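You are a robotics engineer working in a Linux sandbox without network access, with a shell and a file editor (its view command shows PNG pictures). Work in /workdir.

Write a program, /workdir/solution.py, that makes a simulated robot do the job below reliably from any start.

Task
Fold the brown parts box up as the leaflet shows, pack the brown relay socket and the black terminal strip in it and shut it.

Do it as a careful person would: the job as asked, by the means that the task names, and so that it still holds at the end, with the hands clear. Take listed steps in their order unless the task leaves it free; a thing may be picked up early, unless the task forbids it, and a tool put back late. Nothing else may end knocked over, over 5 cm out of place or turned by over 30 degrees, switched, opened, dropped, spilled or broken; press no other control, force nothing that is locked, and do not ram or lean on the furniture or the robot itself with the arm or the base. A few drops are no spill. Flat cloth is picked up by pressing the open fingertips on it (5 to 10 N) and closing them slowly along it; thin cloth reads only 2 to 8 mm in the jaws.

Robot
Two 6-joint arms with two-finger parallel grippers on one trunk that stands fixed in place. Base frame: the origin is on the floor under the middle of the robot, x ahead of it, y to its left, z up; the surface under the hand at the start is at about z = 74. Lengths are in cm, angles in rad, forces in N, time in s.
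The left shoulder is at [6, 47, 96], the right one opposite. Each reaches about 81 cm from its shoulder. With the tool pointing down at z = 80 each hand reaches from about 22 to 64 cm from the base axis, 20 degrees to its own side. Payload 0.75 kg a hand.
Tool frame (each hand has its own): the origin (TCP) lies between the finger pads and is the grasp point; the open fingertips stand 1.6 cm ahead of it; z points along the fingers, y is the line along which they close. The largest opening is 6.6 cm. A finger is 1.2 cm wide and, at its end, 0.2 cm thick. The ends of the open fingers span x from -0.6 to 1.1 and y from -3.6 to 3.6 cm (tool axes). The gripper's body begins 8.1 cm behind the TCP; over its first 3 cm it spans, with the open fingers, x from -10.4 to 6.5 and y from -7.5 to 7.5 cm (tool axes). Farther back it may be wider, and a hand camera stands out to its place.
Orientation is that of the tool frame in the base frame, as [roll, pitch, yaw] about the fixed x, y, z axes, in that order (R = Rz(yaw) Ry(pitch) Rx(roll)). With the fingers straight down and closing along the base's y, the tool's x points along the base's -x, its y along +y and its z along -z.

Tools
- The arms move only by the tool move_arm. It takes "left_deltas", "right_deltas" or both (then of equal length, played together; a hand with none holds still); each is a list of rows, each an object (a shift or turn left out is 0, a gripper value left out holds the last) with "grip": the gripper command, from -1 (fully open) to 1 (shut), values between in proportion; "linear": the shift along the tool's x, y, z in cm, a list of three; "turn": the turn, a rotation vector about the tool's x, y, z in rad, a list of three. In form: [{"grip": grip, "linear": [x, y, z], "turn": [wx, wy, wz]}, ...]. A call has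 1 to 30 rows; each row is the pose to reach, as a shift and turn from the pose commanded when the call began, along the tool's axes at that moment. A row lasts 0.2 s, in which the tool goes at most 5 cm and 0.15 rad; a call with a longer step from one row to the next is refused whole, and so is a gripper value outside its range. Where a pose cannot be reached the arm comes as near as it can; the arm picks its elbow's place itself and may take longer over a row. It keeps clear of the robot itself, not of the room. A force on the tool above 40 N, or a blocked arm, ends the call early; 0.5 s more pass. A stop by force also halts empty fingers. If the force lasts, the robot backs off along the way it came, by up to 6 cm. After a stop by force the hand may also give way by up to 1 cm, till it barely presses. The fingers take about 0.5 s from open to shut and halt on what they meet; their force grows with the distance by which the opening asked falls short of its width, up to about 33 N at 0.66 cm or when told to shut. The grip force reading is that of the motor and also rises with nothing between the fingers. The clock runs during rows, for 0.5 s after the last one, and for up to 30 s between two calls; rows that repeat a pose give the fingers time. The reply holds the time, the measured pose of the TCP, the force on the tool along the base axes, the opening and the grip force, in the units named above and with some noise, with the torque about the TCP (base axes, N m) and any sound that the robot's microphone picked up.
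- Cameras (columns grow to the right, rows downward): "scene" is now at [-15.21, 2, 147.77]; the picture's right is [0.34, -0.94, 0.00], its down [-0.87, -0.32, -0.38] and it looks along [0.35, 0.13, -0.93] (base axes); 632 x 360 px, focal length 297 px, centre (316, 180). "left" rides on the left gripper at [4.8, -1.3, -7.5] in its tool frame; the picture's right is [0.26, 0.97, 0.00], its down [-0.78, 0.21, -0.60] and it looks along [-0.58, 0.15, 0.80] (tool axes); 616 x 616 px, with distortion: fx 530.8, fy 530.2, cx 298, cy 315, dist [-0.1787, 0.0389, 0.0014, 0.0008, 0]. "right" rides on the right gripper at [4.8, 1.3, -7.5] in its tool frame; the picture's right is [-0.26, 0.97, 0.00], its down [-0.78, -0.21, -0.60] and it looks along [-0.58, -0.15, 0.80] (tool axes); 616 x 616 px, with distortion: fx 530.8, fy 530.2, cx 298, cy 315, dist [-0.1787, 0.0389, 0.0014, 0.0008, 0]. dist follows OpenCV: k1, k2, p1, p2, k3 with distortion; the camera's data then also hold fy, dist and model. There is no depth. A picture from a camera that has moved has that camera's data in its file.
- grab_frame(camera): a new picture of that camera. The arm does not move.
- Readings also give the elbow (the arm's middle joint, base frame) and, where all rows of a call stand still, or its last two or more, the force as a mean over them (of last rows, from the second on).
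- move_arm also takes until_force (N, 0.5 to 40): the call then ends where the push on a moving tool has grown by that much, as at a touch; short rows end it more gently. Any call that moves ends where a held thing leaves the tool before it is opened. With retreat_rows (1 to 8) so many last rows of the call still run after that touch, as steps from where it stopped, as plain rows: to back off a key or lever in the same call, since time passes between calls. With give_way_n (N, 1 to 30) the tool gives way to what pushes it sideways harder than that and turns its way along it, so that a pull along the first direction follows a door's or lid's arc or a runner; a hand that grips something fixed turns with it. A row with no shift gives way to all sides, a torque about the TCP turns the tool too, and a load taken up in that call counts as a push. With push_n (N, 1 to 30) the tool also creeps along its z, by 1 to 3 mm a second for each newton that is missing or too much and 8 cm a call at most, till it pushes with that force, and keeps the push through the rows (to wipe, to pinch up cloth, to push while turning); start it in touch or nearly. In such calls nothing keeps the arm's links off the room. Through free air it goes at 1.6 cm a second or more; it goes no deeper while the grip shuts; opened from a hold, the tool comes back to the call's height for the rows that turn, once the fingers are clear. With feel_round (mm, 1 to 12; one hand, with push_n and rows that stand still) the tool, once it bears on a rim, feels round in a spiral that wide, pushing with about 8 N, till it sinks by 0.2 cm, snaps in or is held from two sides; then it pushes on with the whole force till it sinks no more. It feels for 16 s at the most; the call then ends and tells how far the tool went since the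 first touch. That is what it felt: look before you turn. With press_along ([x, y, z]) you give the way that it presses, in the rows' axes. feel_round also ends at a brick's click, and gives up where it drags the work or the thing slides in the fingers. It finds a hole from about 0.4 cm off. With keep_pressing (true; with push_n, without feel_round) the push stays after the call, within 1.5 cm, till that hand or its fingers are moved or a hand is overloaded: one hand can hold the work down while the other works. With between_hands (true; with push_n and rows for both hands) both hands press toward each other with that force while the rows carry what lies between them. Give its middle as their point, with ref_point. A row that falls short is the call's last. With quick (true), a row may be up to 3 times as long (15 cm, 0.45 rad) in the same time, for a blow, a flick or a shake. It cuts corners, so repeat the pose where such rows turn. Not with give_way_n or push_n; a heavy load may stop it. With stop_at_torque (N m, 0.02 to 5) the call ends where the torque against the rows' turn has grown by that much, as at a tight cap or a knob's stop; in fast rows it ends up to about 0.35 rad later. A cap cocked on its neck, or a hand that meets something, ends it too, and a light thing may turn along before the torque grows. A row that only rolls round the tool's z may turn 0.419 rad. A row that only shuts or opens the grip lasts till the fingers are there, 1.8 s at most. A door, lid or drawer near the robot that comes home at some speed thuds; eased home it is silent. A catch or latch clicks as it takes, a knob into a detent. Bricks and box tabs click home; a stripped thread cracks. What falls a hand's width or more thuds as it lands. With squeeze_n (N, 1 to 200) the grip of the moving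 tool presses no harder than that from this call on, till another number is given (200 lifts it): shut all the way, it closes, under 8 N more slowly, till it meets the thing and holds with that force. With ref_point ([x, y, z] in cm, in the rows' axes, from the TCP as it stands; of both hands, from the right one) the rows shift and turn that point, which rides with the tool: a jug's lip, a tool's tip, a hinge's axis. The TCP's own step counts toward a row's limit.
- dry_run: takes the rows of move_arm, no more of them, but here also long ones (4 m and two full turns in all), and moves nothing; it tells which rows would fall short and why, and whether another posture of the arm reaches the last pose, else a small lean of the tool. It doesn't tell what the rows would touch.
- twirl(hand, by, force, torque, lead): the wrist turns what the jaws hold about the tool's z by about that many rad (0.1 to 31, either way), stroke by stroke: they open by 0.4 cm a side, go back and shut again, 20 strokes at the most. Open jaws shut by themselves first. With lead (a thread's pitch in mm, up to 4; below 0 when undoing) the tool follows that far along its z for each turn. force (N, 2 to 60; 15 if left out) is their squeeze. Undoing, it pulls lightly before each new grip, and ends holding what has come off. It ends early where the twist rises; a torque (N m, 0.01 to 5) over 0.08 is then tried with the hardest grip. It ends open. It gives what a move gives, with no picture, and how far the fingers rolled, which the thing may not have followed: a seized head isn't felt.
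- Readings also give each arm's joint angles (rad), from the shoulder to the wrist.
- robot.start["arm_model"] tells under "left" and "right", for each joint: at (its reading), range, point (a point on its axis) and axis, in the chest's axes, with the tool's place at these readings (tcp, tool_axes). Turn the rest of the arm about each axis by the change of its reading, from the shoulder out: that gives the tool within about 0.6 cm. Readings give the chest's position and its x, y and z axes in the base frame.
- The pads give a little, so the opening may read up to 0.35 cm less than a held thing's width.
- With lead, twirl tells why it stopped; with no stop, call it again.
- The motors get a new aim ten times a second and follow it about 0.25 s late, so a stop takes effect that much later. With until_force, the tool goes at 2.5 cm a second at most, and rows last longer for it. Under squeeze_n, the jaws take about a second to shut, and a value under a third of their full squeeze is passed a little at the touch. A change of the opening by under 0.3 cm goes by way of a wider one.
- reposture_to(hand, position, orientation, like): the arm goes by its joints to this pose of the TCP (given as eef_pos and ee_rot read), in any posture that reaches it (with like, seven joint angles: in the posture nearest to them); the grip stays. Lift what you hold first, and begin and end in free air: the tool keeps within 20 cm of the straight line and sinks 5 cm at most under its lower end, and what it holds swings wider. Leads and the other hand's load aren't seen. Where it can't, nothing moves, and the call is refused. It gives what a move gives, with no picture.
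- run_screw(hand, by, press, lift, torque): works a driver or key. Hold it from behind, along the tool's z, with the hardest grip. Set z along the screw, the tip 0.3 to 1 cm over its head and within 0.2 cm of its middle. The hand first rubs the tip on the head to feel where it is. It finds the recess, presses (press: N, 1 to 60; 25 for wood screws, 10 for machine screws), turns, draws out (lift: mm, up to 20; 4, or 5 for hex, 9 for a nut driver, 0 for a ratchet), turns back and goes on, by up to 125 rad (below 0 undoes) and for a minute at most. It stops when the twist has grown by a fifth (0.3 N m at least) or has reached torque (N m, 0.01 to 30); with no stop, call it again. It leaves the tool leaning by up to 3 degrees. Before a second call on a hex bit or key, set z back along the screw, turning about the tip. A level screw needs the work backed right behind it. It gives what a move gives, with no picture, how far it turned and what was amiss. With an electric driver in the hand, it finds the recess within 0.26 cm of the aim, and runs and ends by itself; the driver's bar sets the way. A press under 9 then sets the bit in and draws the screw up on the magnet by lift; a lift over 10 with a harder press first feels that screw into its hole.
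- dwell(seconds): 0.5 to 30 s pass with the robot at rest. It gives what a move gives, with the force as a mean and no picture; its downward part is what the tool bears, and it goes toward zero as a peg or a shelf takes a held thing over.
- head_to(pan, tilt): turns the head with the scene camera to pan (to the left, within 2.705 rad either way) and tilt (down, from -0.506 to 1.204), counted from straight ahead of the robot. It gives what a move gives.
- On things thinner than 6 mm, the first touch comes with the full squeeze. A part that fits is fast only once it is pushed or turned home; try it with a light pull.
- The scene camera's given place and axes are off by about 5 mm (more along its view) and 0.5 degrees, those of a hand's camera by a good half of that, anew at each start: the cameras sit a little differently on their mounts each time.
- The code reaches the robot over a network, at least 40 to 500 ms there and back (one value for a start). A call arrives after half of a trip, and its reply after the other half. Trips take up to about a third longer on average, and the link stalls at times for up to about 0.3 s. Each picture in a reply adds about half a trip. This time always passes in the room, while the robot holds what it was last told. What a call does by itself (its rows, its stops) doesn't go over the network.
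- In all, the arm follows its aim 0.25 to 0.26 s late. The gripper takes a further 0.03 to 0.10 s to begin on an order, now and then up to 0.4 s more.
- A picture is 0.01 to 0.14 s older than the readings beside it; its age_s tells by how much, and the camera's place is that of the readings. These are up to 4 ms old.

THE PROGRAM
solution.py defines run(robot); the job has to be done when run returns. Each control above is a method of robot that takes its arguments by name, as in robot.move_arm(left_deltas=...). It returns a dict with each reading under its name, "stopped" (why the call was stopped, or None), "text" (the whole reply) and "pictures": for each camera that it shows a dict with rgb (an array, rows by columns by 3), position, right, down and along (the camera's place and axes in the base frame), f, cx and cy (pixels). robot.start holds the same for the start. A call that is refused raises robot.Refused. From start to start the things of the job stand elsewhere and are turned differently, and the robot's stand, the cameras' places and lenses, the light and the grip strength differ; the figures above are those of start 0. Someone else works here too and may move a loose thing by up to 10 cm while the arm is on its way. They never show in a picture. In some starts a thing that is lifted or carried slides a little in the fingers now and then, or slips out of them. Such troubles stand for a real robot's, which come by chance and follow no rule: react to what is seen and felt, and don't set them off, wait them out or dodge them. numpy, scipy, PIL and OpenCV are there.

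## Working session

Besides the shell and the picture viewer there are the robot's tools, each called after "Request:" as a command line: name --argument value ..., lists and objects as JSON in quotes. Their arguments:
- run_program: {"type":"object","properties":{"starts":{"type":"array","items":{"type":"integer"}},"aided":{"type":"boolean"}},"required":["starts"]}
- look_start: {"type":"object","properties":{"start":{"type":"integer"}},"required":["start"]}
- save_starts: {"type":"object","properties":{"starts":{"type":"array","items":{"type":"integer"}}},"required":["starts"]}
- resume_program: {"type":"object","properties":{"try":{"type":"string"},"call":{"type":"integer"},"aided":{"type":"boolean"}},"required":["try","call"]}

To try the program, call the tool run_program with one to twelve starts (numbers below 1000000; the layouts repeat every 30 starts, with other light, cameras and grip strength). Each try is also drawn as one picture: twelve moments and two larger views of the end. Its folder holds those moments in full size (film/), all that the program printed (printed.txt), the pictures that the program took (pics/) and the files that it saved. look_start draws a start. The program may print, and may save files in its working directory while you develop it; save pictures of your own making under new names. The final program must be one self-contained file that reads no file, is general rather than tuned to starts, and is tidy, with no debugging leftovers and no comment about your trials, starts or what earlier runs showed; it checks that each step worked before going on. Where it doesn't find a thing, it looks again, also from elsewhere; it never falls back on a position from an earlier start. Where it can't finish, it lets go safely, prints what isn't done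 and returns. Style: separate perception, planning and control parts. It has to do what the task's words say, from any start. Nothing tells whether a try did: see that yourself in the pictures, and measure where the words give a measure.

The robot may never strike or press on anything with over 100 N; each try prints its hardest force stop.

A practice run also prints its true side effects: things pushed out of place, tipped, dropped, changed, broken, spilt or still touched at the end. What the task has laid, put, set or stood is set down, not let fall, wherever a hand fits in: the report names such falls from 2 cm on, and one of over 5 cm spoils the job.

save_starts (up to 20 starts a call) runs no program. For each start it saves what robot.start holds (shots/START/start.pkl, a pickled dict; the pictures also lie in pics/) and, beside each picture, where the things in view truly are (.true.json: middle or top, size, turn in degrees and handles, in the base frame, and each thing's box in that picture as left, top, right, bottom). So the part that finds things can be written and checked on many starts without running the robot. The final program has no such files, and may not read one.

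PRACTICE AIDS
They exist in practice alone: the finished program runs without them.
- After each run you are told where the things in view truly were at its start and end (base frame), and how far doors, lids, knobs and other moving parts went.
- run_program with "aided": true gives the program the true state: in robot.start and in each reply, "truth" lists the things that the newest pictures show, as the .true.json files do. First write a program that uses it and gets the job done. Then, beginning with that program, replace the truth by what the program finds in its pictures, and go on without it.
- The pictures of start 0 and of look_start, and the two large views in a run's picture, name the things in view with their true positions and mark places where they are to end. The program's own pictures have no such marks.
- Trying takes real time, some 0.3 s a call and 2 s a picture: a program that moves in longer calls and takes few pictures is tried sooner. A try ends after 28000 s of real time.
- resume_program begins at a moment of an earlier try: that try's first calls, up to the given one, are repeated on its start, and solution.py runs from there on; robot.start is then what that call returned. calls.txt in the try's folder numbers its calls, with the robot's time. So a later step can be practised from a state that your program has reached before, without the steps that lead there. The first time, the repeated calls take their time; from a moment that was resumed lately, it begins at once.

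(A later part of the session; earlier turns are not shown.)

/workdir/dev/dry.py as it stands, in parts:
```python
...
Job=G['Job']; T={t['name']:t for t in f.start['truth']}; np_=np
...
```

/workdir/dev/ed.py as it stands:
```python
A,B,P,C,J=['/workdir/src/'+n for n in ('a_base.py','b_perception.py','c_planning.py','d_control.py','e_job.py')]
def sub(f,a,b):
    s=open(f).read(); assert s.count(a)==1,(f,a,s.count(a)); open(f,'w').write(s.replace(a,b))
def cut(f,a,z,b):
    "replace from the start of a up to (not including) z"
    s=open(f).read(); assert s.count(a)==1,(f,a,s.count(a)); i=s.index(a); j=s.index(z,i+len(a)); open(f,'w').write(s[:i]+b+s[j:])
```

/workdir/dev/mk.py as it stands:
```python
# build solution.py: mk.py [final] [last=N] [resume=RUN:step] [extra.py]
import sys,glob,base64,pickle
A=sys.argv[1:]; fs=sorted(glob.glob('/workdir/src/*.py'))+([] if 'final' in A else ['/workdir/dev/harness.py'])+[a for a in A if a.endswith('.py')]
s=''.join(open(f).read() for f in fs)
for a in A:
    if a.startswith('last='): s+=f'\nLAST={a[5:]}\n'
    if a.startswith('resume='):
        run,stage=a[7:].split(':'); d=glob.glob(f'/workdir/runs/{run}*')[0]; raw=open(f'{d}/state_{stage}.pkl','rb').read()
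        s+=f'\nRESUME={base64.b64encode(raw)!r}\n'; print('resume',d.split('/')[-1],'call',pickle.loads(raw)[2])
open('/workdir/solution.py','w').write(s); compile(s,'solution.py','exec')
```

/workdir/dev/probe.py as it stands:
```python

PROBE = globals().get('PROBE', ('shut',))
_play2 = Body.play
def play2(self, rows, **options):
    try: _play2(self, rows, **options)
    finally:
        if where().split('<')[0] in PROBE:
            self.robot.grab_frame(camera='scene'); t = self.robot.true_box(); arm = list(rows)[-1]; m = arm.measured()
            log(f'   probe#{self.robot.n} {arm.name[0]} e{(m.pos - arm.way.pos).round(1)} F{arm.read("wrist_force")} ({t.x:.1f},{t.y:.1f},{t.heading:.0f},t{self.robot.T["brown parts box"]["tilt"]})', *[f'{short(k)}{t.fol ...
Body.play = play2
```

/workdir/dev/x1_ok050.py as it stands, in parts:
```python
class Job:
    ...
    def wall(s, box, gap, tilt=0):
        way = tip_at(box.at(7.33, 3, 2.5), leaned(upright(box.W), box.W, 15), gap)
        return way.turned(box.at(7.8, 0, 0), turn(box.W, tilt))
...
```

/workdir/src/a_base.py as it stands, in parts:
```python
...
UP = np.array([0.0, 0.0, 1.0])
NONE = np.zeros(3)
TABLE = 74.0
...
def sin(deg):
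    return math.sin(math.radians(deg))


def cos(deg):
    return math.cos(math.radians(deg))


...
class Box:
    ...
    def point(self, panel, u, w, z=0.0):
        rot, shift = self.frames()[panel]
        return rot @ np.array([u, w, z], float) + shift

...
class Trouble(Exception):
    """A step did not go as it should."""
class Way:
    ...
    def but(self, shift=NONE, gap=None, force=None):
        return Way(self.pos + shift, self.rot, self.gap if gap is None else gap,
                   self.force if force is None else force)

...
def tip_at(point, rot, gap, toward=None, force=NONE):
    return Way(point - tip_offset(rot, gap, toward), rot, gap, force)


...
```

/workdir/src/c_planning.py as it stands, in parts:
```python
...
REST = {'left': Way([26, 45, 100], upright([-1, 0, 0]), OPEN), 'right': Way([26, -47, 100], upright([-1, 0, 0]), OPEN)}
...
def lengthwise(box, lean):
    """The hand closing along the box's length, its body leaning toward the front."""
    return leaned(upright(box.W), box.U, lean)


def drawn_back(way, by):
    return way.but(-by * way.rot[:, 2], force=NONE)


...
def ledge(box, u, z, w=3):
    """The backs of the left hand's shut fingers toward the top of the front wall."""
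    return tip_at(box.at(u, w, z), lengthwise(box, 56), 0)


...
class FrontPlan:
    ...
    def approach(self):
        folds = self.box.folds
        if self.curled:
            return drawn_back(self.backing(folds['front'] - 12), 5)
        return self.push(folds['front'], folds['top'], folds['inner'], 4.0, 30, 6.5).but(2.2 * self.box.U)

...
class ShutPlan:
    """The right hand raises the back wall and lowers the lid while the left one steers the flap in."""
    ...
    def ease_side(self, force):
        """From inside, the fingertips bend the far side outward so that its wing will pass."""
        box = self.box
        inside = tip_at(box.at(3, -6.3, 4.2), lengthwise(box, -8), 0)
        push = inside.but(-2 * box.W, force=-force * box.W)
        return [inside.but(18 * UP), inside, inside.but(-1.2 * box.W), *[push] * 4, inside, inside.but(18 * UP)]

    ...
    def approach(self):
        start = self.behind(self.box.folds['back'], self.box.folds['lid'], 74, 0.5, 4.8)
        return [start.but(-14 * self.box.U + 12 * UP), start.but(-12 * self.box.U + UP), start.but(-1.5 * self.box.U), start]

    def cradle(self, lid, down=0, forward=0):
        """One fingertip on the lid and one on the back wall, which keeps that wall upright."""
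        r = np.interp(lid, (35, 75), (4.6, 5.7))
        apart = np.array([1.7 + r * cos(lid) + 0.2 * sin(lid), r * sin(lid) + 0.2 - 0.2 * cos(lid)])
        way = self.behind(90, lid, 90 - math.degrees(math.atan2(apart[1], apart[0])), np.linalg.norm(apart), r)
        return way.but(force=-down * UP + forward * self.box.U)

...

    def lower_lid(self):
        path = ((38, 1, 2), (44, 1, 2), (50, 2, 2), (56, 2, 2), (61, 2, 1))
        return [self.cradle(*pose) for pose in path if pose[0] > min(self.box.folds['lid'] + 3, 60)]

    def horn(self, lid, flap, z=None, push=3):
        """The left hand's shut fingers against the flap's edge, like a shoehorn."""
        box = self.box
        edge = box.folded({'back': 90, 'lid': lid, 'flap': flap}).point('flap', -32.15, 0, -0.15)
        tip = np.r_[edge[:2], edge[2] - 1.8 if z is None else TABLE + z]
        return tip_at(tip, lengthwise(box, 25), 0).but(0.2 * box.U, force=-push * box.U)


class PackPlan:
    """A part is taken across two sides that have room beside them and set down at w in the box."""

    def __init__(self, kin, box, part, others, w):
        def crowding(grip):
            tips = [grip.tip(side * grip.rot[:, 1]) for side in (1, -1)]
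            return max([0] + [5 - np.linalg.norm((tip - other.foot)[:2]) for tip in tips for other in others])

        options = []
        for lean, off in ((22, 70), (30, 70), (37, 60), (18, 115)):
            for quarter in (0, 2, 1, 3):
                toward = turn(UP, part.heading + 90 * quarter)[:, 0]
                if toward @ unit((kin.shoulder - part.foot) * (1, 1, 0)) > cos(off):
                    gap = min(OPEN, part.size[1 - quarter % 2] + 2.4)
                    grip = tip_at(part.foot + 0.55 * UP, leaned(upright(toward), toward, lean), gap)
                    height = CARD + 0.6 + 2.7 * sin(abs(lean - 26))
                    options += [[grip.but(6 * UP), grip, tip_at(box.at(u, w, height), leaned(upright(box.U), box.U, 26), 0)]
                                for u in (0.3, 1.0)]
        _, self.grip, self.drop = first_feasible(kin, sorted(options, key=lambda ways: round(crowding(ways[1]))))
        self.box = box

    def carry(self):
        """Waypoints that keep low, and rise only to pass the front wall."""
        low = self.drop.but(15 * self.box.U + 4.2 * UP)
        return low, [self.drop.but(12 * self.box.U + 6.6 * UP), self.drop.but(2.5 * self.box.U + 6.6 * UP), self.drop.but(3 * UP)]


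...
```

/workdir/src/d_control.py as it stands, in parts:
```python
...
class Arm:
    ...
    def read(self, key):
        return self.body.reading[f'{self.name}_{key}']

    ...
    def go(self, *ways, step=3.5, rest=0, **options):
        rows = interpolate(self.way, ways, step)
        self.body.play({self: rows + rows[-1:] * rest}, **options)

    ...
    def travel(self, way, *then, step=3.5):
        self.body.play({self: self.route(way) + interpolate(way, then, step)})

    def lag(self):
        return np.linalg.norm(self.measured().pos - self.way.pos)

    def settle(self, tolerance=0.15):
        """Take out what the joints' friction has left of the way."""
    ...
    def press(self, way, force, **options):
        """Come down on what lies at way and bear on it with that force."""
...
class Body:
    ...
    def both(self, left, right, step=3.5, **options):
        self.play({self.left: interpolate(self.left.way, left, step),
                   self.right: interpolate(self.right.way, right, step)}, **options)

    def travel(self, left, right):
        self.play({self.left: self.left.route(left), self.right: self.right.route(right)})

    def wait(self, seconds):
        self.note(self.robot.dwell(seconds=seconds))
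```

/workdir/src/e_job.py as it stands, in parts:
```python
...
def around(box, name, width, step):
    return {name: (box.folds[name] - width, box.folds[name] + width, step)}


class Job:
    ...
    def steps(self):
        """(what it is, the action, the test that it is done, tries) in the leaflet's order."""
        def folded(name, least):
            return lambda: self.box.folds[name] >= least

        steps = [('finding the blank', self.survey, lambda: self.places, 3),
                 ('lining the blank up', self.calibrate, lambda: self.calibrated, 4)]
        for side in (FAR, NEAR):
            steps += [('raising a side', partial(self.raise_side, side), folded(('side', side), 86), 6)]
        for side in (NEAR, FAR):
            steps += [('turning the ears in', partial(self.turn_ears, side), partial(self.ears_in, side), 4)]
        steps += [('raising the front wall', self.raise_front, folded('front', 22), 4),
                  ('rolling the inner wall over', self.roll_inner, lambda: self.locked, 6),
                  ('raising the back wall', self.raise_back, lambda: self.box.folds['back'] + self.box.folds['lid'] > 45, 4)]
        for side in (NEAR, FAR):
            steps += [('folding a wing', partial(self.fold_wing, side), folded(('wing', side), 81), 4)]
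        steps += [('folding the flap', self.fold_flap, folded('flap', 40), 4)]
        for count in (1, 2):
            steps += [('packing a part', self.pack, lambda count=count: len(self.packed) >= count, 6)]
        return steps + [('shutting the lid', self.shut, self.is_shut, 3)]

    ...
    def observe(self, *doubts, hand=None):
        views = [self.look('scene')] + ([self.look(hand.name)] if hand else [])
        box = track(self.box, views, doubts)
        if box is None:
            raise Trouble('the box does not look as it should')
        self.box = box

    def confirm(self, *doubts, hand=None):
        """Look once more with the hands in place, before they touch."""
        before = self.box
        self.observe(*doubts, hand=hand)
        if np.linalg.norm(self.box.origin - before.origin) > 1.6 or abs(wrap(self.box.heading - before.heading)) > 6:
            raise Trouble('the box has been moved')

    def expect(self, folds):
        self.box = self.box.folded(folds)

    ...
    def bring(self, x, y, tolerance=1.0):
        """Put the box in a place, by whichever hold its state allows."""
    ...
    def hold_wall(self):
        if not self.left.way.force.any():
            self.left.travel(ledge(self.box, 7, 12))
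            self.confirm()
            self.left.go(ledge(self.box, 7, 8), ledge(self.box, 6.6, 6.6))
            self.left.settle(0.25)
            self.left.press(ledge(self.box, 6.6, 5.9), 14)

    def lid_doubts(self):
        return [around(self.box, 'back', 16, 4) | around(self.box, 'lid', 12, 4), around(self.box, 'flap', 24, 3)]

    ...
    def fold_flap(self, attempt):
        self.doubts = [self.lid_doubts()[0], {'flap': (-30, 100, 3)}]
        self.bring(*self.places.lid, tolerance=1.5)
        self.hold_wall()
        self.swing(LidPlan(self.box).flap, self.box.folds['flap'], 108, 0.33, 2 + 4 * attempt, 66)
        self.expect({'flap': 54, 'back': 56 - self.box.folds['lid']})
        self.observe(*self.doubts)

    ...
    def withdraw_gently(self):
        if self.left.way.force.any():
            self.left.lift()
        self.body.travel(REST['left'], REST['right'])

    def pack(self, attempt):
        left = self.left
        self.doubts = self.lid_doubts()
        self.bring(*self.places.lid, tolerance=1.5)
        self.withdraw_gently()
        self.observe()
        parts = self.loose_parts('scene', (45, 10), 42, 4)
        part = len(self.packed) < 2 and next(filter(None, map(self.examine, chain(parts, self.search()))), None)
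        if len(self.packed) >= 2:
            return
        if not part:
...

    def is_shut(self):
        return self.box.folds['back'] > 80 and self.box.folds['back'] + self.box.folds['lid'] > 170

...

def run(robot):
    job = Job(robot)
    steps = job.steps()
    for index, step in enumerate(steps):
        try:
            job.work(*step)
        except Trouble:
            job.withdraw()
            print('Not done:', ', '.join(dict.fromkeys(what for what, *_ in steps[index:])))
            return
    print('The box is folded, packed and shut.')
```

```bash
cd /workdir && python3 - <<'E'
exec(open('/workdir/dev/ed.py').read())
cut(P,"    def cradle(self, lid, down=0, forward=0):","    def lower_lid(self):",'''    @staticmethod
    def span(lid):
        """The lean and opening at which one fingertip is on the lid, at radius r, and one on the upright back wall."""
        r = np.interp(lid, (35, 75), (4.6, 5.7))
        down, behind = 1.7 + r * cos(lid) + 0.2 * sin(lid), r * sin(lid) + 0.2 - 0.2 * cos(lid)
        return math.degrees(math.atan2(down, behind)), math.hypot(down, behind), r

    def cradle(self, lid, down=0, forward=0):
        return self.behind(90, lid, *self.span(lid)).but(force=-down * UP + forward * self.box.U)

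    def raise_back(self):
        back, lid = self.box.folds['back'], self.box.folds['lid']
        return [self.behind(a, lid, min(lean, self.span(lid)[0] + 90 - a), gap)
                for a, lean, gap in ((45, 74, 1.5), (58, 72, 3), (70, 72, 4.5), (85, 70, 5.9))
                if a > min(back, 80)] + [self.cradle(lid + 3, 1, 2)]

''')
cut(P,"    def horn(self, lid, flap, z=None, push=3):","class PackPlan",'''    def horn(self, lid, flap, lean, push):
        """The left hand's shut fingers against the flap's edge, like a shoehorn."""
        box = self.box
        edge = box.folded({'back': 90, 'lid': lid, 'flap': flap}).point('flap', -32.15, 0, -0.15)
        tip = np.r_[edge[:2], max(edge[2] - 1.8, TABLE + 6.2)]
        return tip_at(tip, lengthwise(box, lean), 0).but(0.2 * box.U, force=-push * box.U)

    def bend_flap(self):
        """Both hands' waypoints: the lid is held while the flap is pushed in over the front wall."""
        return ([self.horn(61, a, 25, np.interp(a, (62, 87), (0, 3))) for a in np.linspace(62, 103, 8)],
                [self.cradle(61, force, min(3, force)) for force in np.linspace(2, 4.5, 8)])

    def guide_flap(self, push):
        """Both hands' waypoints: the flap slides down the shoehorn, which leans out of the lid's way."""
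        return ([self.horn(65, 103, 28, push), self.horn(70, 103, 36, push), self.horn(70, 102, 46, push)],
                [self.cradle(66, 6, 3), self.cradle(72, 7, 3), self.cradle(77, 8, 3)])


''')
cut(J,"    def is_shut(self):","def run(robot):",'''    def lid_angle(self):
        """From 0, flat on the table, to 180, shut."""
        return self.box.folds['back'] + self.box.folds['lid']

    def shut(self, attempt):
        self.doubts = [{'back': (10, 95, 5), 'lid': (15, 100, 5)}]
        self.observe(*self.lid_doubts())
        self.bring(*self.places.lid, tolerance=1.5)
        self.hold_wall()
        if self.lid_angle() < 88:
            self.right.travel(*ShutPlan(self.box).ease_side(3 + attempt))
            self.right.travel(REST['right'])
        self.confirm()
        self.lower_lid()
        plan = ShutPlan(self.box)
        self.tuck_flap(plan, 3 + attempt)
        self.press_lid(plan)

    def lower_lid(self):
        right, plan = self.right, ShutPlan(self.box)
        right.travel(*plan.approach())
        right.go(*plan.raise_back(), step=1)
        right.go(*plan.lower_lid(), step=0.5)
        if right.lag() > right.BLOCKED:
            raise Trouble('the wings do not go in')
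        right.settle()
        self.expect({'back': 90, 'lid': 61})
        self.observe(*self.lid_doubts())

    def tuck_flap(self, plan, push):
        left, U = self.left, self.box.U
        horn, cradle = plan.bend_flap()
        left.go(left.way.but(0.5 * UP, force=NONE), left.way.but(1.5 * UP + 4.5 * U, force=NONE), horn[0].but(1.5 * U))
        self.body.both(horn, cradle, step=1.5)
        self.body.both(*plan.guide_flap(push), step=0.3)
        for force in range(11, 24, 3):
            self.right.go(plan.cradle(79, force, 3), rest=2)
            self.expect({'flap': 100})
            self.observe({'back': (82, 90, 4), 'lid': (58, 94, 3)})
            if self.lid_angle() > 165:
                return
        self.expect({'flap': 56})
        raise Trouble('the flap does not go in')

    def press_lid(self, plan):
        left, right = self.left, self.right
        self.body.both([left.way.but(1.5 * self.box.U + 0.8 * UP, force=NONE), ledge(self.box, 11, 9, 0)],
                       [plan.cradle(81, 8, 2)], step=1.5)
        right.go(plan.cradle(85, 7), plan.cradle(90, 7), step=0.5, rest=2)
        self.expect({'lid': 90, 'flap': 90})
        top = ledge(self.box, 4.5, 5.9, 0)
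        left.go(top.but(4 * UP), top.but(UP))
        left.press(top, 10)
        self.body.wait(15)
        right.go(drawn_back(right.way, 6))
        self.withdraw_gently()
        self.body.wait(4)
        self.observe(*self.doubts)


''')
sub(J,"self.is_shut, 3)]","lambda: self.box.folds['back'] > 80 and self.lid_angle() > 170, 3)]")
sub(J,"lambda: self.box.folds['back'] + self.box.folds['lid'] > 45, 4)]","lambda: self.lid_angle() > 45, 4)]")
sub(J,"around(self.box, 'flap', 24, 3)]","{'flap': (-32, 56, 4)}]")
sub(J,"self.doubts = [self.lid_doubts()[0], {'flap': (-30, 100, 3)}]","self.doubts = self.lid_doubts()")
E
grep -n "flap" src/e_job.py; cat > dev/inject.py <<'E'

SEEN = set()
def once(key):
    if key in SEEN: return False
    SEEN.add(key); return True
_pl = Job.press_lid
def tuck_flap(self, plan, push):
    if INJ(self) and once('tuck'):
        left, U = self.left, self.box.U
        horn, cradle = plan.bend_flap()
        left.go(left.way.but(0.5 * UP, force=NONE), left.way.but(1.5 * UP + 4.5 * U, force=NONE), horn[0].but(1.5 * U))
        self.body.both(horn, cradle, step=1.5)
        a, b = plan.guide_flap(push)
        self.body.both(a[:1], b[:1], step=0.3)
        self.body.wait(8)
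        raise Trouble('INJECTED')
    _tf(self, plan, push)
_tf = Job.tuck_flap; Job.tuck_flap = tuck_flap
def INJ(self): return int(round(self.body.robot.start['left_eef_pos'][0] * 100)) % 3 == 0
E
python3 dev/mk.py && TOL=0.7 python3 dev/dry.py 6 | grep -v "fold_wing.* r~fl" | cut -c1-220 | tail -22
```

```text
35:        steps += [('folding the flap', self.fold_flap, folded('flap', 40), 4)]
366:    # ------------------------------------------------------------------ back wall, wings and flap
377:        return [around(self.box, 'back', 16, 4) | around(self.box, 'lid', 12, 4), {'flap': (-32, 56, 4)}]
422:    def fold_flap(self, attempt):
426:        self.swing(LidPlan(self.box).flap, self.box.folds['flap'], 108, 0.33, 2 + 4 * attempt, 66)
427:        self.expect({'flap': 54, 'back': 56 - self.box.folds['lid']})
518:        self.tuck_flap(plan, 3 + attempt)
532:    def tuck_flap(self, plan, push):
534:        horn, cradle = plan.bend_flap()
537:        self.body.both(*plan.guide_flap(push), step=0.3)
540:            self.expect({'flap': 100})
544:        self.expect({'flap': 56})
545:        raise Trouble('the flap does not go in')
552:        self.expect({'lid': 90, 'flap': 90})
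!! {'side': {-1: (34.5, -21.5), 1: (40.3, -21.5)}, 'front': (32.0, -21.5), 'roll': (31.0, -12.0), 'lid': (35.5, -12.0)}
!! 74 hold<turn_ears [arm.press(way, force)] l~part:cam=0.6
!! 100 turn_ears [arm.go(*plan.leave())] r~d405:rail=0.5
!! 194 lower_lid<shut [right.go(*plan.raise_back(), step=1)] r~li:brk=-0.1 r~li:d405=-0.1 r~li:rail=-0.1 r~li:stalk=-0.1
!! 195 lower_lid<shut [right.go(*plan.lower_lid(), step=0.5)] r~fl:arm=-0.3 r~li:motor=-0.1 r~fl:motor=-0.1 r~li:rail=-0.1
!! shutting the lid: the flap does not go in
!! shutting the lid: the flap does not go in
!! shutting the lid: the flap does not go in
!! Not done from 14 shutting the lid
dry end t 671.2 calls 253
```

```bash
cd /workdir && python3 - <<'E'
exec(open('/workdir/dev/ed.py').read())
sub(J,"self.expect({'flap': 100})","self.expect({'lid': 77, 'flap': 100})")
sub(J,"        self.expect({'flap': 56})\n","")
sub(J,"self.doubts = [{'back': (10, 95, 5), 'lid': (15, 100, 5)}]\n        self.observe(*self.lid_doubts())","self.doubts = [{'back': (10, 95, 5), 'lid': (15, 100, 5)}, {'flap': (0, 96, 6)}]\n        self.observe(*self.lid_doubts())")
E
sed -i "s/PROBE = globals().get('PROBE', ('shut',))/PROBE = globals().get('PROBE', ('tuck_flap', 'press_lid', 'lower_lid'))/" dev/probe.py
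python3 dev/mk.py && TOL=0.7 python3 dev/dry.py 6 | grep -v "fold_wing.* r~fl" | cut -c1-220 | tail -8; python3 dev/mk.py dev/inject.py dev/probe.py
```

```text
!! {'side': {-1: (34.5, -21.5), 1: (40.3, -21.5)}, 'front': (32.0, -21.5), 'roll': (31.0, -12.0), 'lid': (35.5, -12.0)}
!! 74 hold<turn_ears [arm.press(way, force)] l~part:cam=0.6
!! 100 turn_ears [arm.go(*plan.leave())] r~d405:rail=0.5
!! 194 lower_lid<shut [right.go(*plan.raise_back(), step=1)] r~li:brk=-0.1 r~li:d405=-0.1 r~li:rail=-0.1 r~li:stalk=-0.1
!! 195 lower_lid<shut [right.go(*plan.lower_lid(), step=0.5)] r~fl:arm=-0.3 r~li:motor=-0.1 r~fl:motor=-0.1 r~li:rail=-0.1
!! DONE
dry end t 608.1 calls 206
```

Request:
run_program --starts '[36,41,30,32,34,35,37,39,40,42,43,45]' --aided true

```text
start 36: the program ran to its end; ended at 946 s after 452 calls; force stops 0; side effects: none; picture: runs/062_start36/film.png
truly, at the start (base frame, cm): brown parts box middle [43.2, -24.5, 74.1], turned -165.0 degrees; brown relay socket middle [39.6, 6.3, 75.9], turned 136.0 degrees; brown parts box inside top [43.3, -24.6, 74.3], turned -165.0 degrees; black terminal strip middle [47.7, 12.9, 75.9], turned -149.0 degrees; order board middle [43.8, 9.9, 74.5], turned 131.0 degrees; brown parts box inner wall middle [38.9, -8.5, 74.1], turned to -0.0 degrees (shut 90.0, open 0.0); brown parts box wall top middle [39.7, -11.4, 74.1], turned to -0.0 degrees (shut 90.0, open 0.0); brown parts box right side middle [31.7, -27.6, 74.1], turned to -0.0 degrees (shut 90.0, open 0.0); brown parts box front wall middle [40.5, -14.4, 74.1], turned to -0.0 degrees (shut 90.0, open 0.0); brown parts box right front ear middle [29.1, -17.7, 74.1], turned to -0.0 degrees (shut 90.0, open 0.0); brown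 parts box right back ear middle [34.4, -37.5, 74.1], turned to 0.0 degrees (shut 90.0, open 0.0); brown parts box left front ear middle [52.0, -11.4, 74.1], turned to -0.0 degrees (shut 90.0, open 0.0); brown parts box back wall middle [46.0, -34.5, 74.1], turned to -0.0 degrees (shut 90.0, open 0.0); brown parts box left side middle [54.7, -21.3, 74.1], turned to -0.0 degrees (shut 90.0, open 0.0); brown parts box left back ear middle [57.4, -31.2, 74.1], turned to 0.0 degrees (shut 90.0, open 0.0); brown parts box right lid wing middle [38.2, -47.2, 74.1], turned to 0.0 degrees (shut 90.0, open 0.0)
truly, at the end (base frame, cm): brown parts box middle [34.8, -11.4, 74.1], turned -178.0 degrees; brown relay socket middle [31.4, -11.2, 75.2], turned 91.0 degrees; brown parts box inside top [34.8, -11.6, 74.3], turned -178.0 degrees; black terminal strip middle [38.0, -10.2, 75.2], turned 90.0 degrees; brown parts box lid flap middle [35.2, -22.9, 93.8], turned to 59.0 degrees (shut 90.0, open 0.0); brown parts box right lid wing middle [26.5, -22.1, 85.9], turned to 91.2 degrees (shut 90.0, open 0.0); brown parts box lid middle [35.2, -23.8, 85.3], turned to 35.1 degrees (shut 90.0, open 0.0); brown parts box left lid wing middle [43.7, -21.5, 85.9], turned to 92.7 degrees (shut 90.0, open 0.0); brown parts box right back ear middle [28.8, -19.1, 76.9], turned to 86.8 degrees (shut 90.0, open 0.0); brown parts box back wall middle [35.1, -21.0, 76.2], turned to 47.2 degrees (shut 90.0, open 0.0); folded blue t-shirt middle [45.1, 69.9, 76.9], turned -179.0 degrees; brown parts box left back ear middle [41.2, -18.7, 76.9], turned to 86.7 degrees (shut 90.0, open 0.0); folded blue t-shirt middle [45.6, 69.3, 74.9], turned 179.0 degrees; brown parts box right side middle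 [25.6, -11.8, 76.9], turned to 89.8 degrees (shut 90.0, open 0.0)
truly, parts that move: brown parts box inner wall turns from 90 (shut) to 0 (open) degrees: -0 at the start, -0 to 110 on the way, 85.6 at the end; brown parts box wall top turns from 90 (shut) to 0 (open) degrees: -0 at the start, -0.1 to 98 on the way, 93.7 at the end; brown parts box right side turns from 90 (shut) to 0 (open) degrees: -0 at the start, -0 to 159 on the way, 89.8 at the end; brown parts box front wall turns from 90 (shut) to 0 (open) degrees: -0 at the start, -0 to 90.5 on the way, 89.5 at the end; brown parts box right front ear turns from 90 (shut) to 0 (open) degrees: -0 at the start, -66.6 to 148.3 on the way, 89.6 at the end; brown parts box right back ear turns from 90 (shut) to 0 (open) degrees: 0 at the start, -63.4 to 153.1 on the way, 86.8 at the end; brown parts box left front ear turns from 90 (shut) to 0 (open) degrees: -0 at the start, -71.8 to 154.5 on the way, 89.6 at the end; brown parts box back wall turns from 90 (shut) to 0 (open) degrees: -0 at the start, -1.2 to 90.5 on the way, 47.2 at the end
raising a side: it has sprung flat again
shutting the lid: the flap does not go in
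shutting the lid: the flap does not go in
shutting the lid: the wings do not go in
Not done from 14 shutting the lid

start 41: the program ran to its end; ended at 889 s after 473 calls; force stops 0; side effects: none; picture: runs/062_start41/film.png
truly, at the start (base frame, cm): brown parts box middle [36.5, -2.8, 74.1], turned 162.0 degrees; brown relay socket middle [51.0, 26.8, 75.9], turned -92.0 degrees; brown parts box inside top [36.5, -3.0, 74.3], turned 162.0 degrees; black terminal strip middle [40.6, 28.4, 75.9], turned -17.0 degrees; brown parts box back wall middle [33.2, -12.7, 74.1], turned to -0.0 degrees (shut 90.0, open 0.0); brown parts box right back ear middle [22.0, -8.8, 74.1], turned to 0.0 degrees (shut 90.0, open 0.0); brown parts box right side middle [25.2, 0.9, 74.1], turned to -0.0 degrees (shut 90.0, open 0.0); brown parts box left back ear middle [44.6, -16.3, 74.1], turned to 0.0 degrees (shut 90.0, open 0.0); brown parts box left side middle [47.8, -6.6, 74.1], turned to -0.0 degrees (shut 90.0, open 0.0); brown parts box lid middle [30.1, -22.1, 74.1], turned to 0.0 degrees (shut 90.0, open 0.0); brown parts box front wall middle [39.8, 7.1, 74.1], turned to -0.0 degrees (shut 90.0, open 0.0); brown parts box right lid wing middle [19.8, -19.0, 74.1], turned to 0.0 degrees (shut 90.0, open 0.0); brown parts box left lid wing middle [40.3, -25.8, 74.1], turned to 0.0 degrees (shut 90.0, open 0.0); brown parts box wall top middle [40.8, 10.0, 74.1], turned to -0.0 degrees (shut 90.0, open 0.0); brown parts box right front ear middle [28.5, 10.7, 74.1], turned to -0.0 degrees (shut 90.0, open 0.0); order board middle [45.5, 27.5, 74.5], turned -97.0 degrees
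truly, at the end (base frame, cm): brown relay socket middle [38.9, -9.2, 75.2], turned -179.0 degrees; order board middle [45.5, 27.6, 74.5], turned -97.0 degrees; brown parts box lid middle [35.6, -10.2, 79.3], turned to 94.6 degrees (shut 90.0, open 0.0); brown parts box right side middle [26.4, -10.0, 76.9], turned to 89.8 degrees (shut 90.0, open 0.0)
truly, parts that move: brown parts box back wall turns from 90 (shut) to 0 (open) degrees: -0 at the start, -1.7 to 90.5 on the way, 87.8 at the end; brown parts box right back ear turns from 90 (shut) to 0 (open) degrees: 0 at the start, -63.7 to 151.4 on the way, 89.5 at the end; brown parts box right side turns from 90 (shut) to 0 (open) degrees: -0 at the start, -0 to 159.4 on the way, 89.8 at the end; brown parts box left back ear turns from 90 (shut) to 0 (open) degrees: 0 at the start, -67.7 to 155.7 on the way, 89.5 at the end; brown parts box left side turns from 90 (shut) to 0 (open) degrees: -0 at the start, -0 to 159.1 on the way, 89.8 at the end; brown parts box lid turns from 90 (shut) to 0 (open) degrees: 0 at the start, -0.5 to 94.7 on the way, 94.6 at the end; brown parts box front wall turns from 90 (shut) to 0 (open) degrees: -0 at the start, -1.2 to 90.5 on the way, 89.5 at the end; brown parts box right lid wing turns from 90 (shut) to 0 (open) degrees: 0 at the start, -0.6 to 152.1 on the way, 90.3 at the end
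shutting the lid: INJECTED
shutting the lid: the flap does not go in
DONE

start 30: the program ran to its end; ended at 994 s after 503 calls; force stops 0; side effects: none; picture: runs/062_start30/film.png
truly, at the start (base frame, cm): brown parts box middle [29.7, -1.3, 74.1], turned 155.0 degrees; brown relay socket middle [28.6, 37.4, 75.9], turned 48.0 degrees; brown parts box inside top [29.6, -1.5, 74.3], turned 155.0 degrees; black terminal strip middle [35.5, 29.6, 75.9], turned 123.0 degrees; brown parts box front wall middle [34.1, 8.1, 74.1], turned to -0.0 degrees (shut 90.0, open 0.0); brown parts box right side middle [18.9, 3.7, 74.1], turned to -0.0 degrees (shut 90.0, open 0.0); order board middle [32.3, 33.4, 74.5], turned 43.0 degrees; brown parts box wall top middle [35.4, 10.9, 74.1], turned to -0.0 degrees (shut 90.0, open 0.0); brown parts box back wall middle [25.3, -10.8, 74.1], turned to -0.0 degrees (shut 90.0, open 0.0); brown parts box right front ear middle [23.2, 13.0, 74.1], turned to -0.0 degrees (shut 90.0, open 0.0); brown parts box left side middle [40.5, -6.4, 74.1], turned to -0.0 degrees (shut 90.0, open 0.0); brown parts box inner wall middle [36.7, 13.7, 74.1], turned to -0.0 degrees (shut 90.0, open 0.0); brown parts box left front ear middle [44.8, 2.9, 74.1], turned to -0.0 degrees (shut 90.0, open 0.0); brown parts box left back ear middle [36.1, -15.7, 74.1], turned to 0.0 degrees (shut 90.0, open 0.0); brown parts box lid middle [21.1, -19.8, 74.1], turned to -0.0 degrees (shut 90.0, open 0.0); brown parts box left lid wing middle [30.7, -24.6, 74.1], turned to 0.0 degrees (shut 90.0, open 0.0)
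truly, at the end (base frame, cm): brown relay socket middle [39.0, -8.9, 75.2], turned 2.0 degrees; order board middle [32.3, 33.4, 74.5], turned 43.0 degrees; brown parts box lid middle [35.7, -9.8, 79.3], turned to 94.5 degrees (shut 90.0, open 0.0); brown parts box right side middle [26.6, -9.4, 76.9], turned to 89.7 degrees (shut 90.0, open 0.0)
truly, parts that move: brown parts box front wall turns from 90 (shut) to 0 (open) degrees: -0 at the start, -1.8 to 90.8 on the way, 89.5 at the end; brown parts box right side turns from 90 (shut) to 0 (open) degrees: -0 at the start, -0 to 158.5 on the way, 89.7 at the end; brown parts box wall top turns from 90 (shut) to 0 (open) degrees: -0 at the start, -0.1 to 97 on the way, 92.8 at the end; brown parts box back wall turns from 90 (shut) to 0 (open) degrees: -0 at the start, -1 to 90.5 on the way, 88.1 at the end; brown parts box right front ear turns from 90 (shut) to 0 (open) degrees: -0 at the start, -70.4 to 148 on the way, 89.6 at the end; brown parts box left side turns from 90 (shut) to 0 (open) degrees: -0 at the start, -0 to 158.9 on the way, 89.7 at the end; brown parts box inner wall turns from 90 (shut) to 0 (open) degrees: -0 at the start, -0 to 109.6 on the way, 86.5 at the end; brown parts box left front ear turns from 90 (shut) to 0 (open) degrees: -0 at the start, -71.6 to 154.4 on the way, 89.6 at the end
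raising a side: it has sprung flat again
shutting the lid: INJECTED
shutting the lid: the flap does not go in
DONE

start 32: the program ran to its end; ended at 950 s after 416 calls; force stops 0; side effects: none; picture: runs/062_start32/film.png
truly, at the start (base frame, cm): brown parts box middle [34.6, -11.5, 74.1], turned 168.0 degrees; brown relay socket middle [36.7, 15.9, 75.9], turned 139.0 degrees; brown parts box inside top [34.5, -11.7, 74.3], turned 168.0 degrees; black terminal strip middle [44.5, 22.9, 75.9], turned -146.0 degrees; order board middle [40.7, 19.7, 74.5], turned 134.0 degrees; brown parts box right side middle [22.9, -9.0, 74.1], turned to -0.0 degrees (shut 90.0, open 0.0); brown parts box inner wall middle [38.0, 4.7, 74.1], turned to -0.0 degrees (shut 90.0, open 0.0); brown parts box right front ear middle [25.1, 1.0, 74.1], turned to -0.0 degrees (shut 90.0, open 0.0); brown parts box wall top middle [37.4, 1.7, 74.1], turned to -0.0 degrees (shut 90.0, open 0.0); brown parts box front wall middle [36.7, -1.3, 74.1], turned to -0.0 degrees (shut 90.0, open 0.0); brown parts box right back ear middle [20.8, -19.1, 74.1], turned to 0.0 degrees (shut 90.0, open 0.0); brown parts box back wall middle [32.4, -21.7, 74.1], turned to -0.0 degrees (shut 90.0, open 0.0); brown parts box left side middle [46.2, -14.0, 74.1], turned to -0.0 degrees (shut 90.0, open 0.0); brown parts box left front ear middle [48.3, -4.0, 74.1], turned to -0.0 degrees (shut 90.0, open 0.0); brown parts box right lid wing middle [19.7, -29.5, 74.1], turned to 0.0 degrees (shut 90.0, open 0.0); brown parts box left back ear middle [44.1, -24.0, 74.1], turned to 0.0 degrees (shut 90.0, open 0.0)
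truly, at the end (base frame, cm): black terminal strip middle [38.7, -9.5, 75.2], turned 90.0 degrees; order board middle [40.7, 19.7, 74.5], turned 134.0 degrees; brown parts box lid middle [35.1, -10.3, 79.4], turned to 94.4 degrees (shut 90.0, open 0.0); brown parts box right side middle [26.0, -9.8, 76.9], turned to 89.8 degrees (shut 90.0, open 0.0); folded blue t-shirt middle [40.2, 79.9, 76.9], turned -179.0 degrees
truly, parts that move: brown parts box right side turns from 90 (shut) to 0 (open) degrees: -0 at the start, -0 to 158.3 on the way, 89.8 at the end; brown parts box inner wall turns from 90 (shut) to 0 (open) degrees: -0 at the start, -0 to 109.5 on the way, 85.6 at the end; brown parts box right front ear turns from 90 (shut) to 0 (open) degrees: -0 at the start, -70 to 147.4 on the way, 89.6 at the end; brown parts box wall top turns from 90 (shut) to 0 (open) degrees: -0 at the start, -0.2 to 98 on the way, 93.6 at the end; brown parts box front wall turns from 90 (shut) to 0 (open) degrees: -0 at the start, -0.8 to 90.5 on the way, 89.5 at the end; brown parts box right back ear turns from 90 (shut) to 0 (open) degrees: 0 at the start, -64.8 to 151.2 on the way, 89.5 at the end; brown parts box back wall turns from 90 (shut) to 0 (open) degrees: -0 at the start, -1.6 to 90.5 on the way, 87.8 at the end; brown parts box left side turns from 90 (shut) to 0 (open) degrees: -0 at the start, -0 to 158.8 on the way, 89.7 at the end
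shutting the lid: the flap does not go in
DONE

start 34: the program ran to its end; ended at 900 s after 462 calls; force stops 0; side effects: none; picture: runs/062_start34/film.png
truly, at the start (base frame, cm): brown parts box middle [31.4, -14.9, 74.1], turned 161.0 degrees; brown relay socket middle [31.9, 19.6, 75.9], turned 52.0 degrees; brown parts box inside top [31.4, -15.1, 74.3], turned 161.0 degrees; black terminal strip middle [39.3, 12.2, 75.9], turned 127.0 degrees; order board middle [35.9, 15.8, 74.5], turned 47.0 degrees; brown parts box inner wall middle [36.9, 0.7, 74.1], turned to -0.0 degrees (shut 90.0, open 0.0); brown parts box wall top middle [35.9, -2.1, 74.1], turned to -0.0 degrees (shut 90.0, open 0.0); brown parts box front wall middle [34.8, -5.0, 74.1], turned to -0.0 degrees (shut 90.0, open 0.0); brown parts box right front ear middle [23.5, -1.3, 74.1], turned to -0.0 degrees (shut 90.0, open 0.0); brown parts box left side middle [42.7, -18.8, 74.1], turned to -0.0 degrees (shut 90.0, open 0.0); brown parts box left back ear middle [39.3, -28.5, 74.1], turned to 0.0 degrees (shut 90.0, open 0.0); brown parts box back wall middle [28.0, -24.7, 74.1], turned to -0.0 degrees (shut 90.0, open 0.0); brown parts box left front ear middle [46.0, -9.1, 74.1], turned to -0.0 degrees (shut 90.0, open 0.0); box leaflet middle [61.9, -18.3, 87.3], turned -91.0 degrees; brown parts box left lid wing middle [34.8, -38.0, 74.1], turned to 0.0 degrees (shut 90.0, open 0.0); brown parts box lid middle [24.7, -34.1, 74.1], turned to -0.0 degrees (shut 90.0, open 0.0)
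truly, at the end (base frame, cm): brown parts box middle [35.6, -7.5, 74.1], turned 179.0 degrees; brown relay socket middle [38.9, -7.5, 75.2], turned 0.0 degrees; brown parts box inside top [35.6, -7.6, 74.3], turned 179.0 degrees; black terminal strip middle [32.0, -7.5, 75.2], turned 87.0 degrees; brown parts box lid flap middle [35.4, -18.5, 93.8], turned to 63.0 degrees (shut 90.0, open 0.0); brown parts box lid middle [35.4, -19.6, 85.4], turned to 34.8 degrees (shut 90.0, open 0.0); brown parts box right lid wing middle [26.8, -17.4, 86.0], turned to 92.2 degrees (shut 90.0, open 0.0); brown parts box left lid wing middle [44.0, -17.7, 86.0], turned to 92.4 degrees (shut 90.0, open 0.0); brown parts box back wall middle [35.4, -17.0, 76.2], turned to 48.5 degrees (shut 90.0, open 0.0); brown parts box right back ear middle [29.2, -14.8, 76.9], turned to 86.9 degrees (shut 90.0, open 0.0); order board middle [35.9, 15.8, 74.5], turned 47.0 degrees; folded blue t-shirt middle [40.1, 74.9, 76.9], turned -179.0 degrees; folded blue t-shirt middle [40.6, 74.3, 74.9], turned 179.0 degrees; brown parts box left back ear middle [41.7, -15.0, 76.9], turned to 87.0 degrees (shut 90.0, open 0.0)
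truly, parts that move: brown parts box inner wall turns from 90 (shut) to 0 (open) degrees: -0 at the start, -0 to 109.6 on the way, 87.3 at the end; brown parts box wall top turns from 90 (shut) to 0 (open) degrees: -0 at the start, -0.2 to 97.4 on the way, 92 at the end; brown parts box front wall turns from 90 (shut) to 0 (open) degrees: -0 at the start, -1.2 to 90.6 on the way, 89.5 at the end; brown parts box right front ear turns from 90 (shut) to 0 (open) degrees: -0 at the start, -70 to 148.4 on the way, 89.6 at the end; brown parts box left side turns from 90 (shut) to 0 (open) degrees: -0 at the start, -0 to 158.3 on the way, 89.4 at the end; brown parts box left back ear turns from 90 (shut) to 0 (open) degrees: 0 at the start, -64.6 to 154.8 on the way, 87 at the end; brown parts box back wall turns from 90 (shut) to 0 (open) degrees: -0 at the start, -0.5 to 90.5 on the way, 48.5 at the end; brown parts box left front ear turns from 90 (shut) to 0 (open) degrees: -0 at the start, -69.7 to 155.9 on the way, 89.6 at the end
shutting the lid: INJECTED
shutting the lid: the flap does not go in
shutting the lid: the flap does not go in
Not done from 14 shutting the lid

start 35: the program ran to its end; ended at 762 s after 358 calls; force stops 0; side effects: none; picture: runs/062_start35/film.png
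truly, at the start (base frame, cm): brown parts box middle [40.6, -14.4, 74.1], turned -149.0 degrees; brown relay socket middle [42.6, 21.6, 75.9], turned -143.0 degrees; brown parts box inside top [40.7, -14.5, 74.3], turned -149.0 degrees; black terminal strip middle [37.3, 30.6, 75.9], turned -68.0 degrees; brown parts box wall top middle [33.7, -2.7, 74.1], turned to -0.0 degrees (shut 90.0, open 0.0); brown parts box inner wall middle [32.2, -0.1, 74.1], turned to -0.0 degrees (shut 90.0, open 0.0); brown parts box front wall middle [35.3, -5.4, 74.1], turned to -0.0 degrees (shut 90.0, open 0.0); brown parts box right front ear middle [25.1, -11.6, 74.1], turned to -0.0 degrees (shut 90.0, open 0.0); brown parts box right side middle [30.3, -20.4, 74.1], turned to -0.0 degrees (shut 90.0, open 0.0); brown parts box left front ear middle [45.6, 0.5, 74.1], turned to -0.0 degrees (shut 90.0, open 0.0); order board middle [39.6, 26.3, 74.5], turned -148.0 degrees; brown parts box left side middle [50.9, -8.3, 74.1], turned to -0.0 degrees (shut 90.0, open 0.0); brown parts box back wall middle [45.9, -23.3, 74.1], turned to -0.0 degrees (shut 90.0, open 0.0); brown parts box right back ear middle [35.6, -29.3, 74.1], turned to 0.0 degrees (shut 90.0, open 0.0); brown parts box left back ear middle [56.1, -17.1, 74.1], turned to 0.0 degrees (shut 90.0, open 0.0); brown parts box lid middle [51.0, -31.9, 74.1], turned to 0.0 degrees (shut 90.0, open 0.0)
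truly, at the end (base frame, cm): brown parts box middle [35.4, -9.2, 74.1], turned -179.0 degrees; black terminal strip middle [38.7, -8.7, 75.2], turned -85.0 degrees; order board middle [39.6, 26.3, 74.5], turned -148.0 degrees; brown parts box left back ear middle [41.8, -16.4, 76.9], turned to 89.5 degrees (shut 90.0, open 0.0); brown parts box lid middle [35.4, -9.9, 79.3], turned to 94.8 degrees (shut 90.0, open 0.0); brown parts box right side middle [26.2, -9.4, 76.9], turned to 89.8 degrees (shut 90.0, open 0.0)
truly, parts that move: brown parts box wall top turns from 90 (shut) to 0 (open) degrees: -0 at the start, -0.1 to 97.3 on the way, 94.4 at the end; brown parts box inner wall turns from 90 (shut) to 0 (open) degrees: -0 at the start, -0 to 109.5 on the way, 84.8 at the end; brown parts box front wall turns from 90 (shut) to 0 (open) degrees: -0 at the start, -1.9 to 90.5 on the way, 89.5 at the end; brown parts box right front ear turns from 90 (shut) to 0 (open) degrees: -0 at the start, -71.1 to 148.5 on the way, 89.6 at the end; brown parts box right side turns from 90 (shut) to 0 (open) degrees: -0 at the start, -0 to 158.7 on the way, 89.8 at the end; brown parts box left front ear turns from 90 (shut) to 0 (open) degrees: -0 at the start, -72.1 to 154.1 on the way, 89.6 at the end; brown parts box left side turns from 90 (shut) to 0 (open) degrees: -0 at the start, -0 to 159 on the way, 89.8 at the end; brown parts box back wall turns from 90 (shut) to 0 (open) degrees: -0 at the start, -1.7 to 90.5 on the way, 87.9 at the end
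DONE

start 37: the program ran to its end; ended at 898 s after 502 calls; force stops 0; side effects: none; picture: runs/062_start37/film.png
truly, at the start (base frame, cm): brown parts box middle [41.4, -9.8, 74.1], turned 169.0 degrees; brown relay socket middle [49.5, 32.7, 75.9], turned -3.0 degrees; brown parts box inside top [41.3, -10.0, 74.3], turned 169.0 degrees; black terminal strip middle [47.8, 22.3, 75.9], turned 72.0 degrees; brown parts box right side middle [29.7, -7.6, 74.1], turned to -0.0 degrees (shut 90.0, open 0.0); brown parts box right back ear middle [27.8, -17.7, 74.1], turned to 0.0 degrees (shut 90.0, open 0.0); brown parts box back wall middle [39.4, -20.1, 74.1], turned to -0.0 degrees (shut 90.0, open 0.0); brown parts box right front ear middle [31.6, 2.4, 74.1], turned to -0.0 degrees (shut 90.0, open 0.0); brown parts box front wall middle [43.3, 0.4, 74.1], turned to -0.0 degrees (shut 90.0, open 0.0); brown parts box wall top middle [43.9, 3.4, 74.1], turned to -0.0 degrees (shut 90.0, open 0.0); brown parts box inner wall middle [44.5, 6.4, 74.1], turned to -0.0 degrees (shut 90.0, open 0.0); brown parts box left side middle [53.1, -12.1, 74.1], turned to -0.0 degrees (shut 90.0, open 0.0); brown parts box right lid wing middle [26.9, -28.1, 74.1], turned to 0.0 degrees (shut 90.0, open 0.0); brown parts box lid middle [37.6, -29.8, 74.1], turned to 0.0 degrees (shut 90.0, open 0.0); brown parts box left back ear middle [51.2, -22.1, 74.1], turned to 0.0 degrees (shut 90.0, open 0.0); brown parts box left front ear middle [55.0, -2.0, 74.1], turned to -0.0 degrees (shut 90.0, open 0.0)
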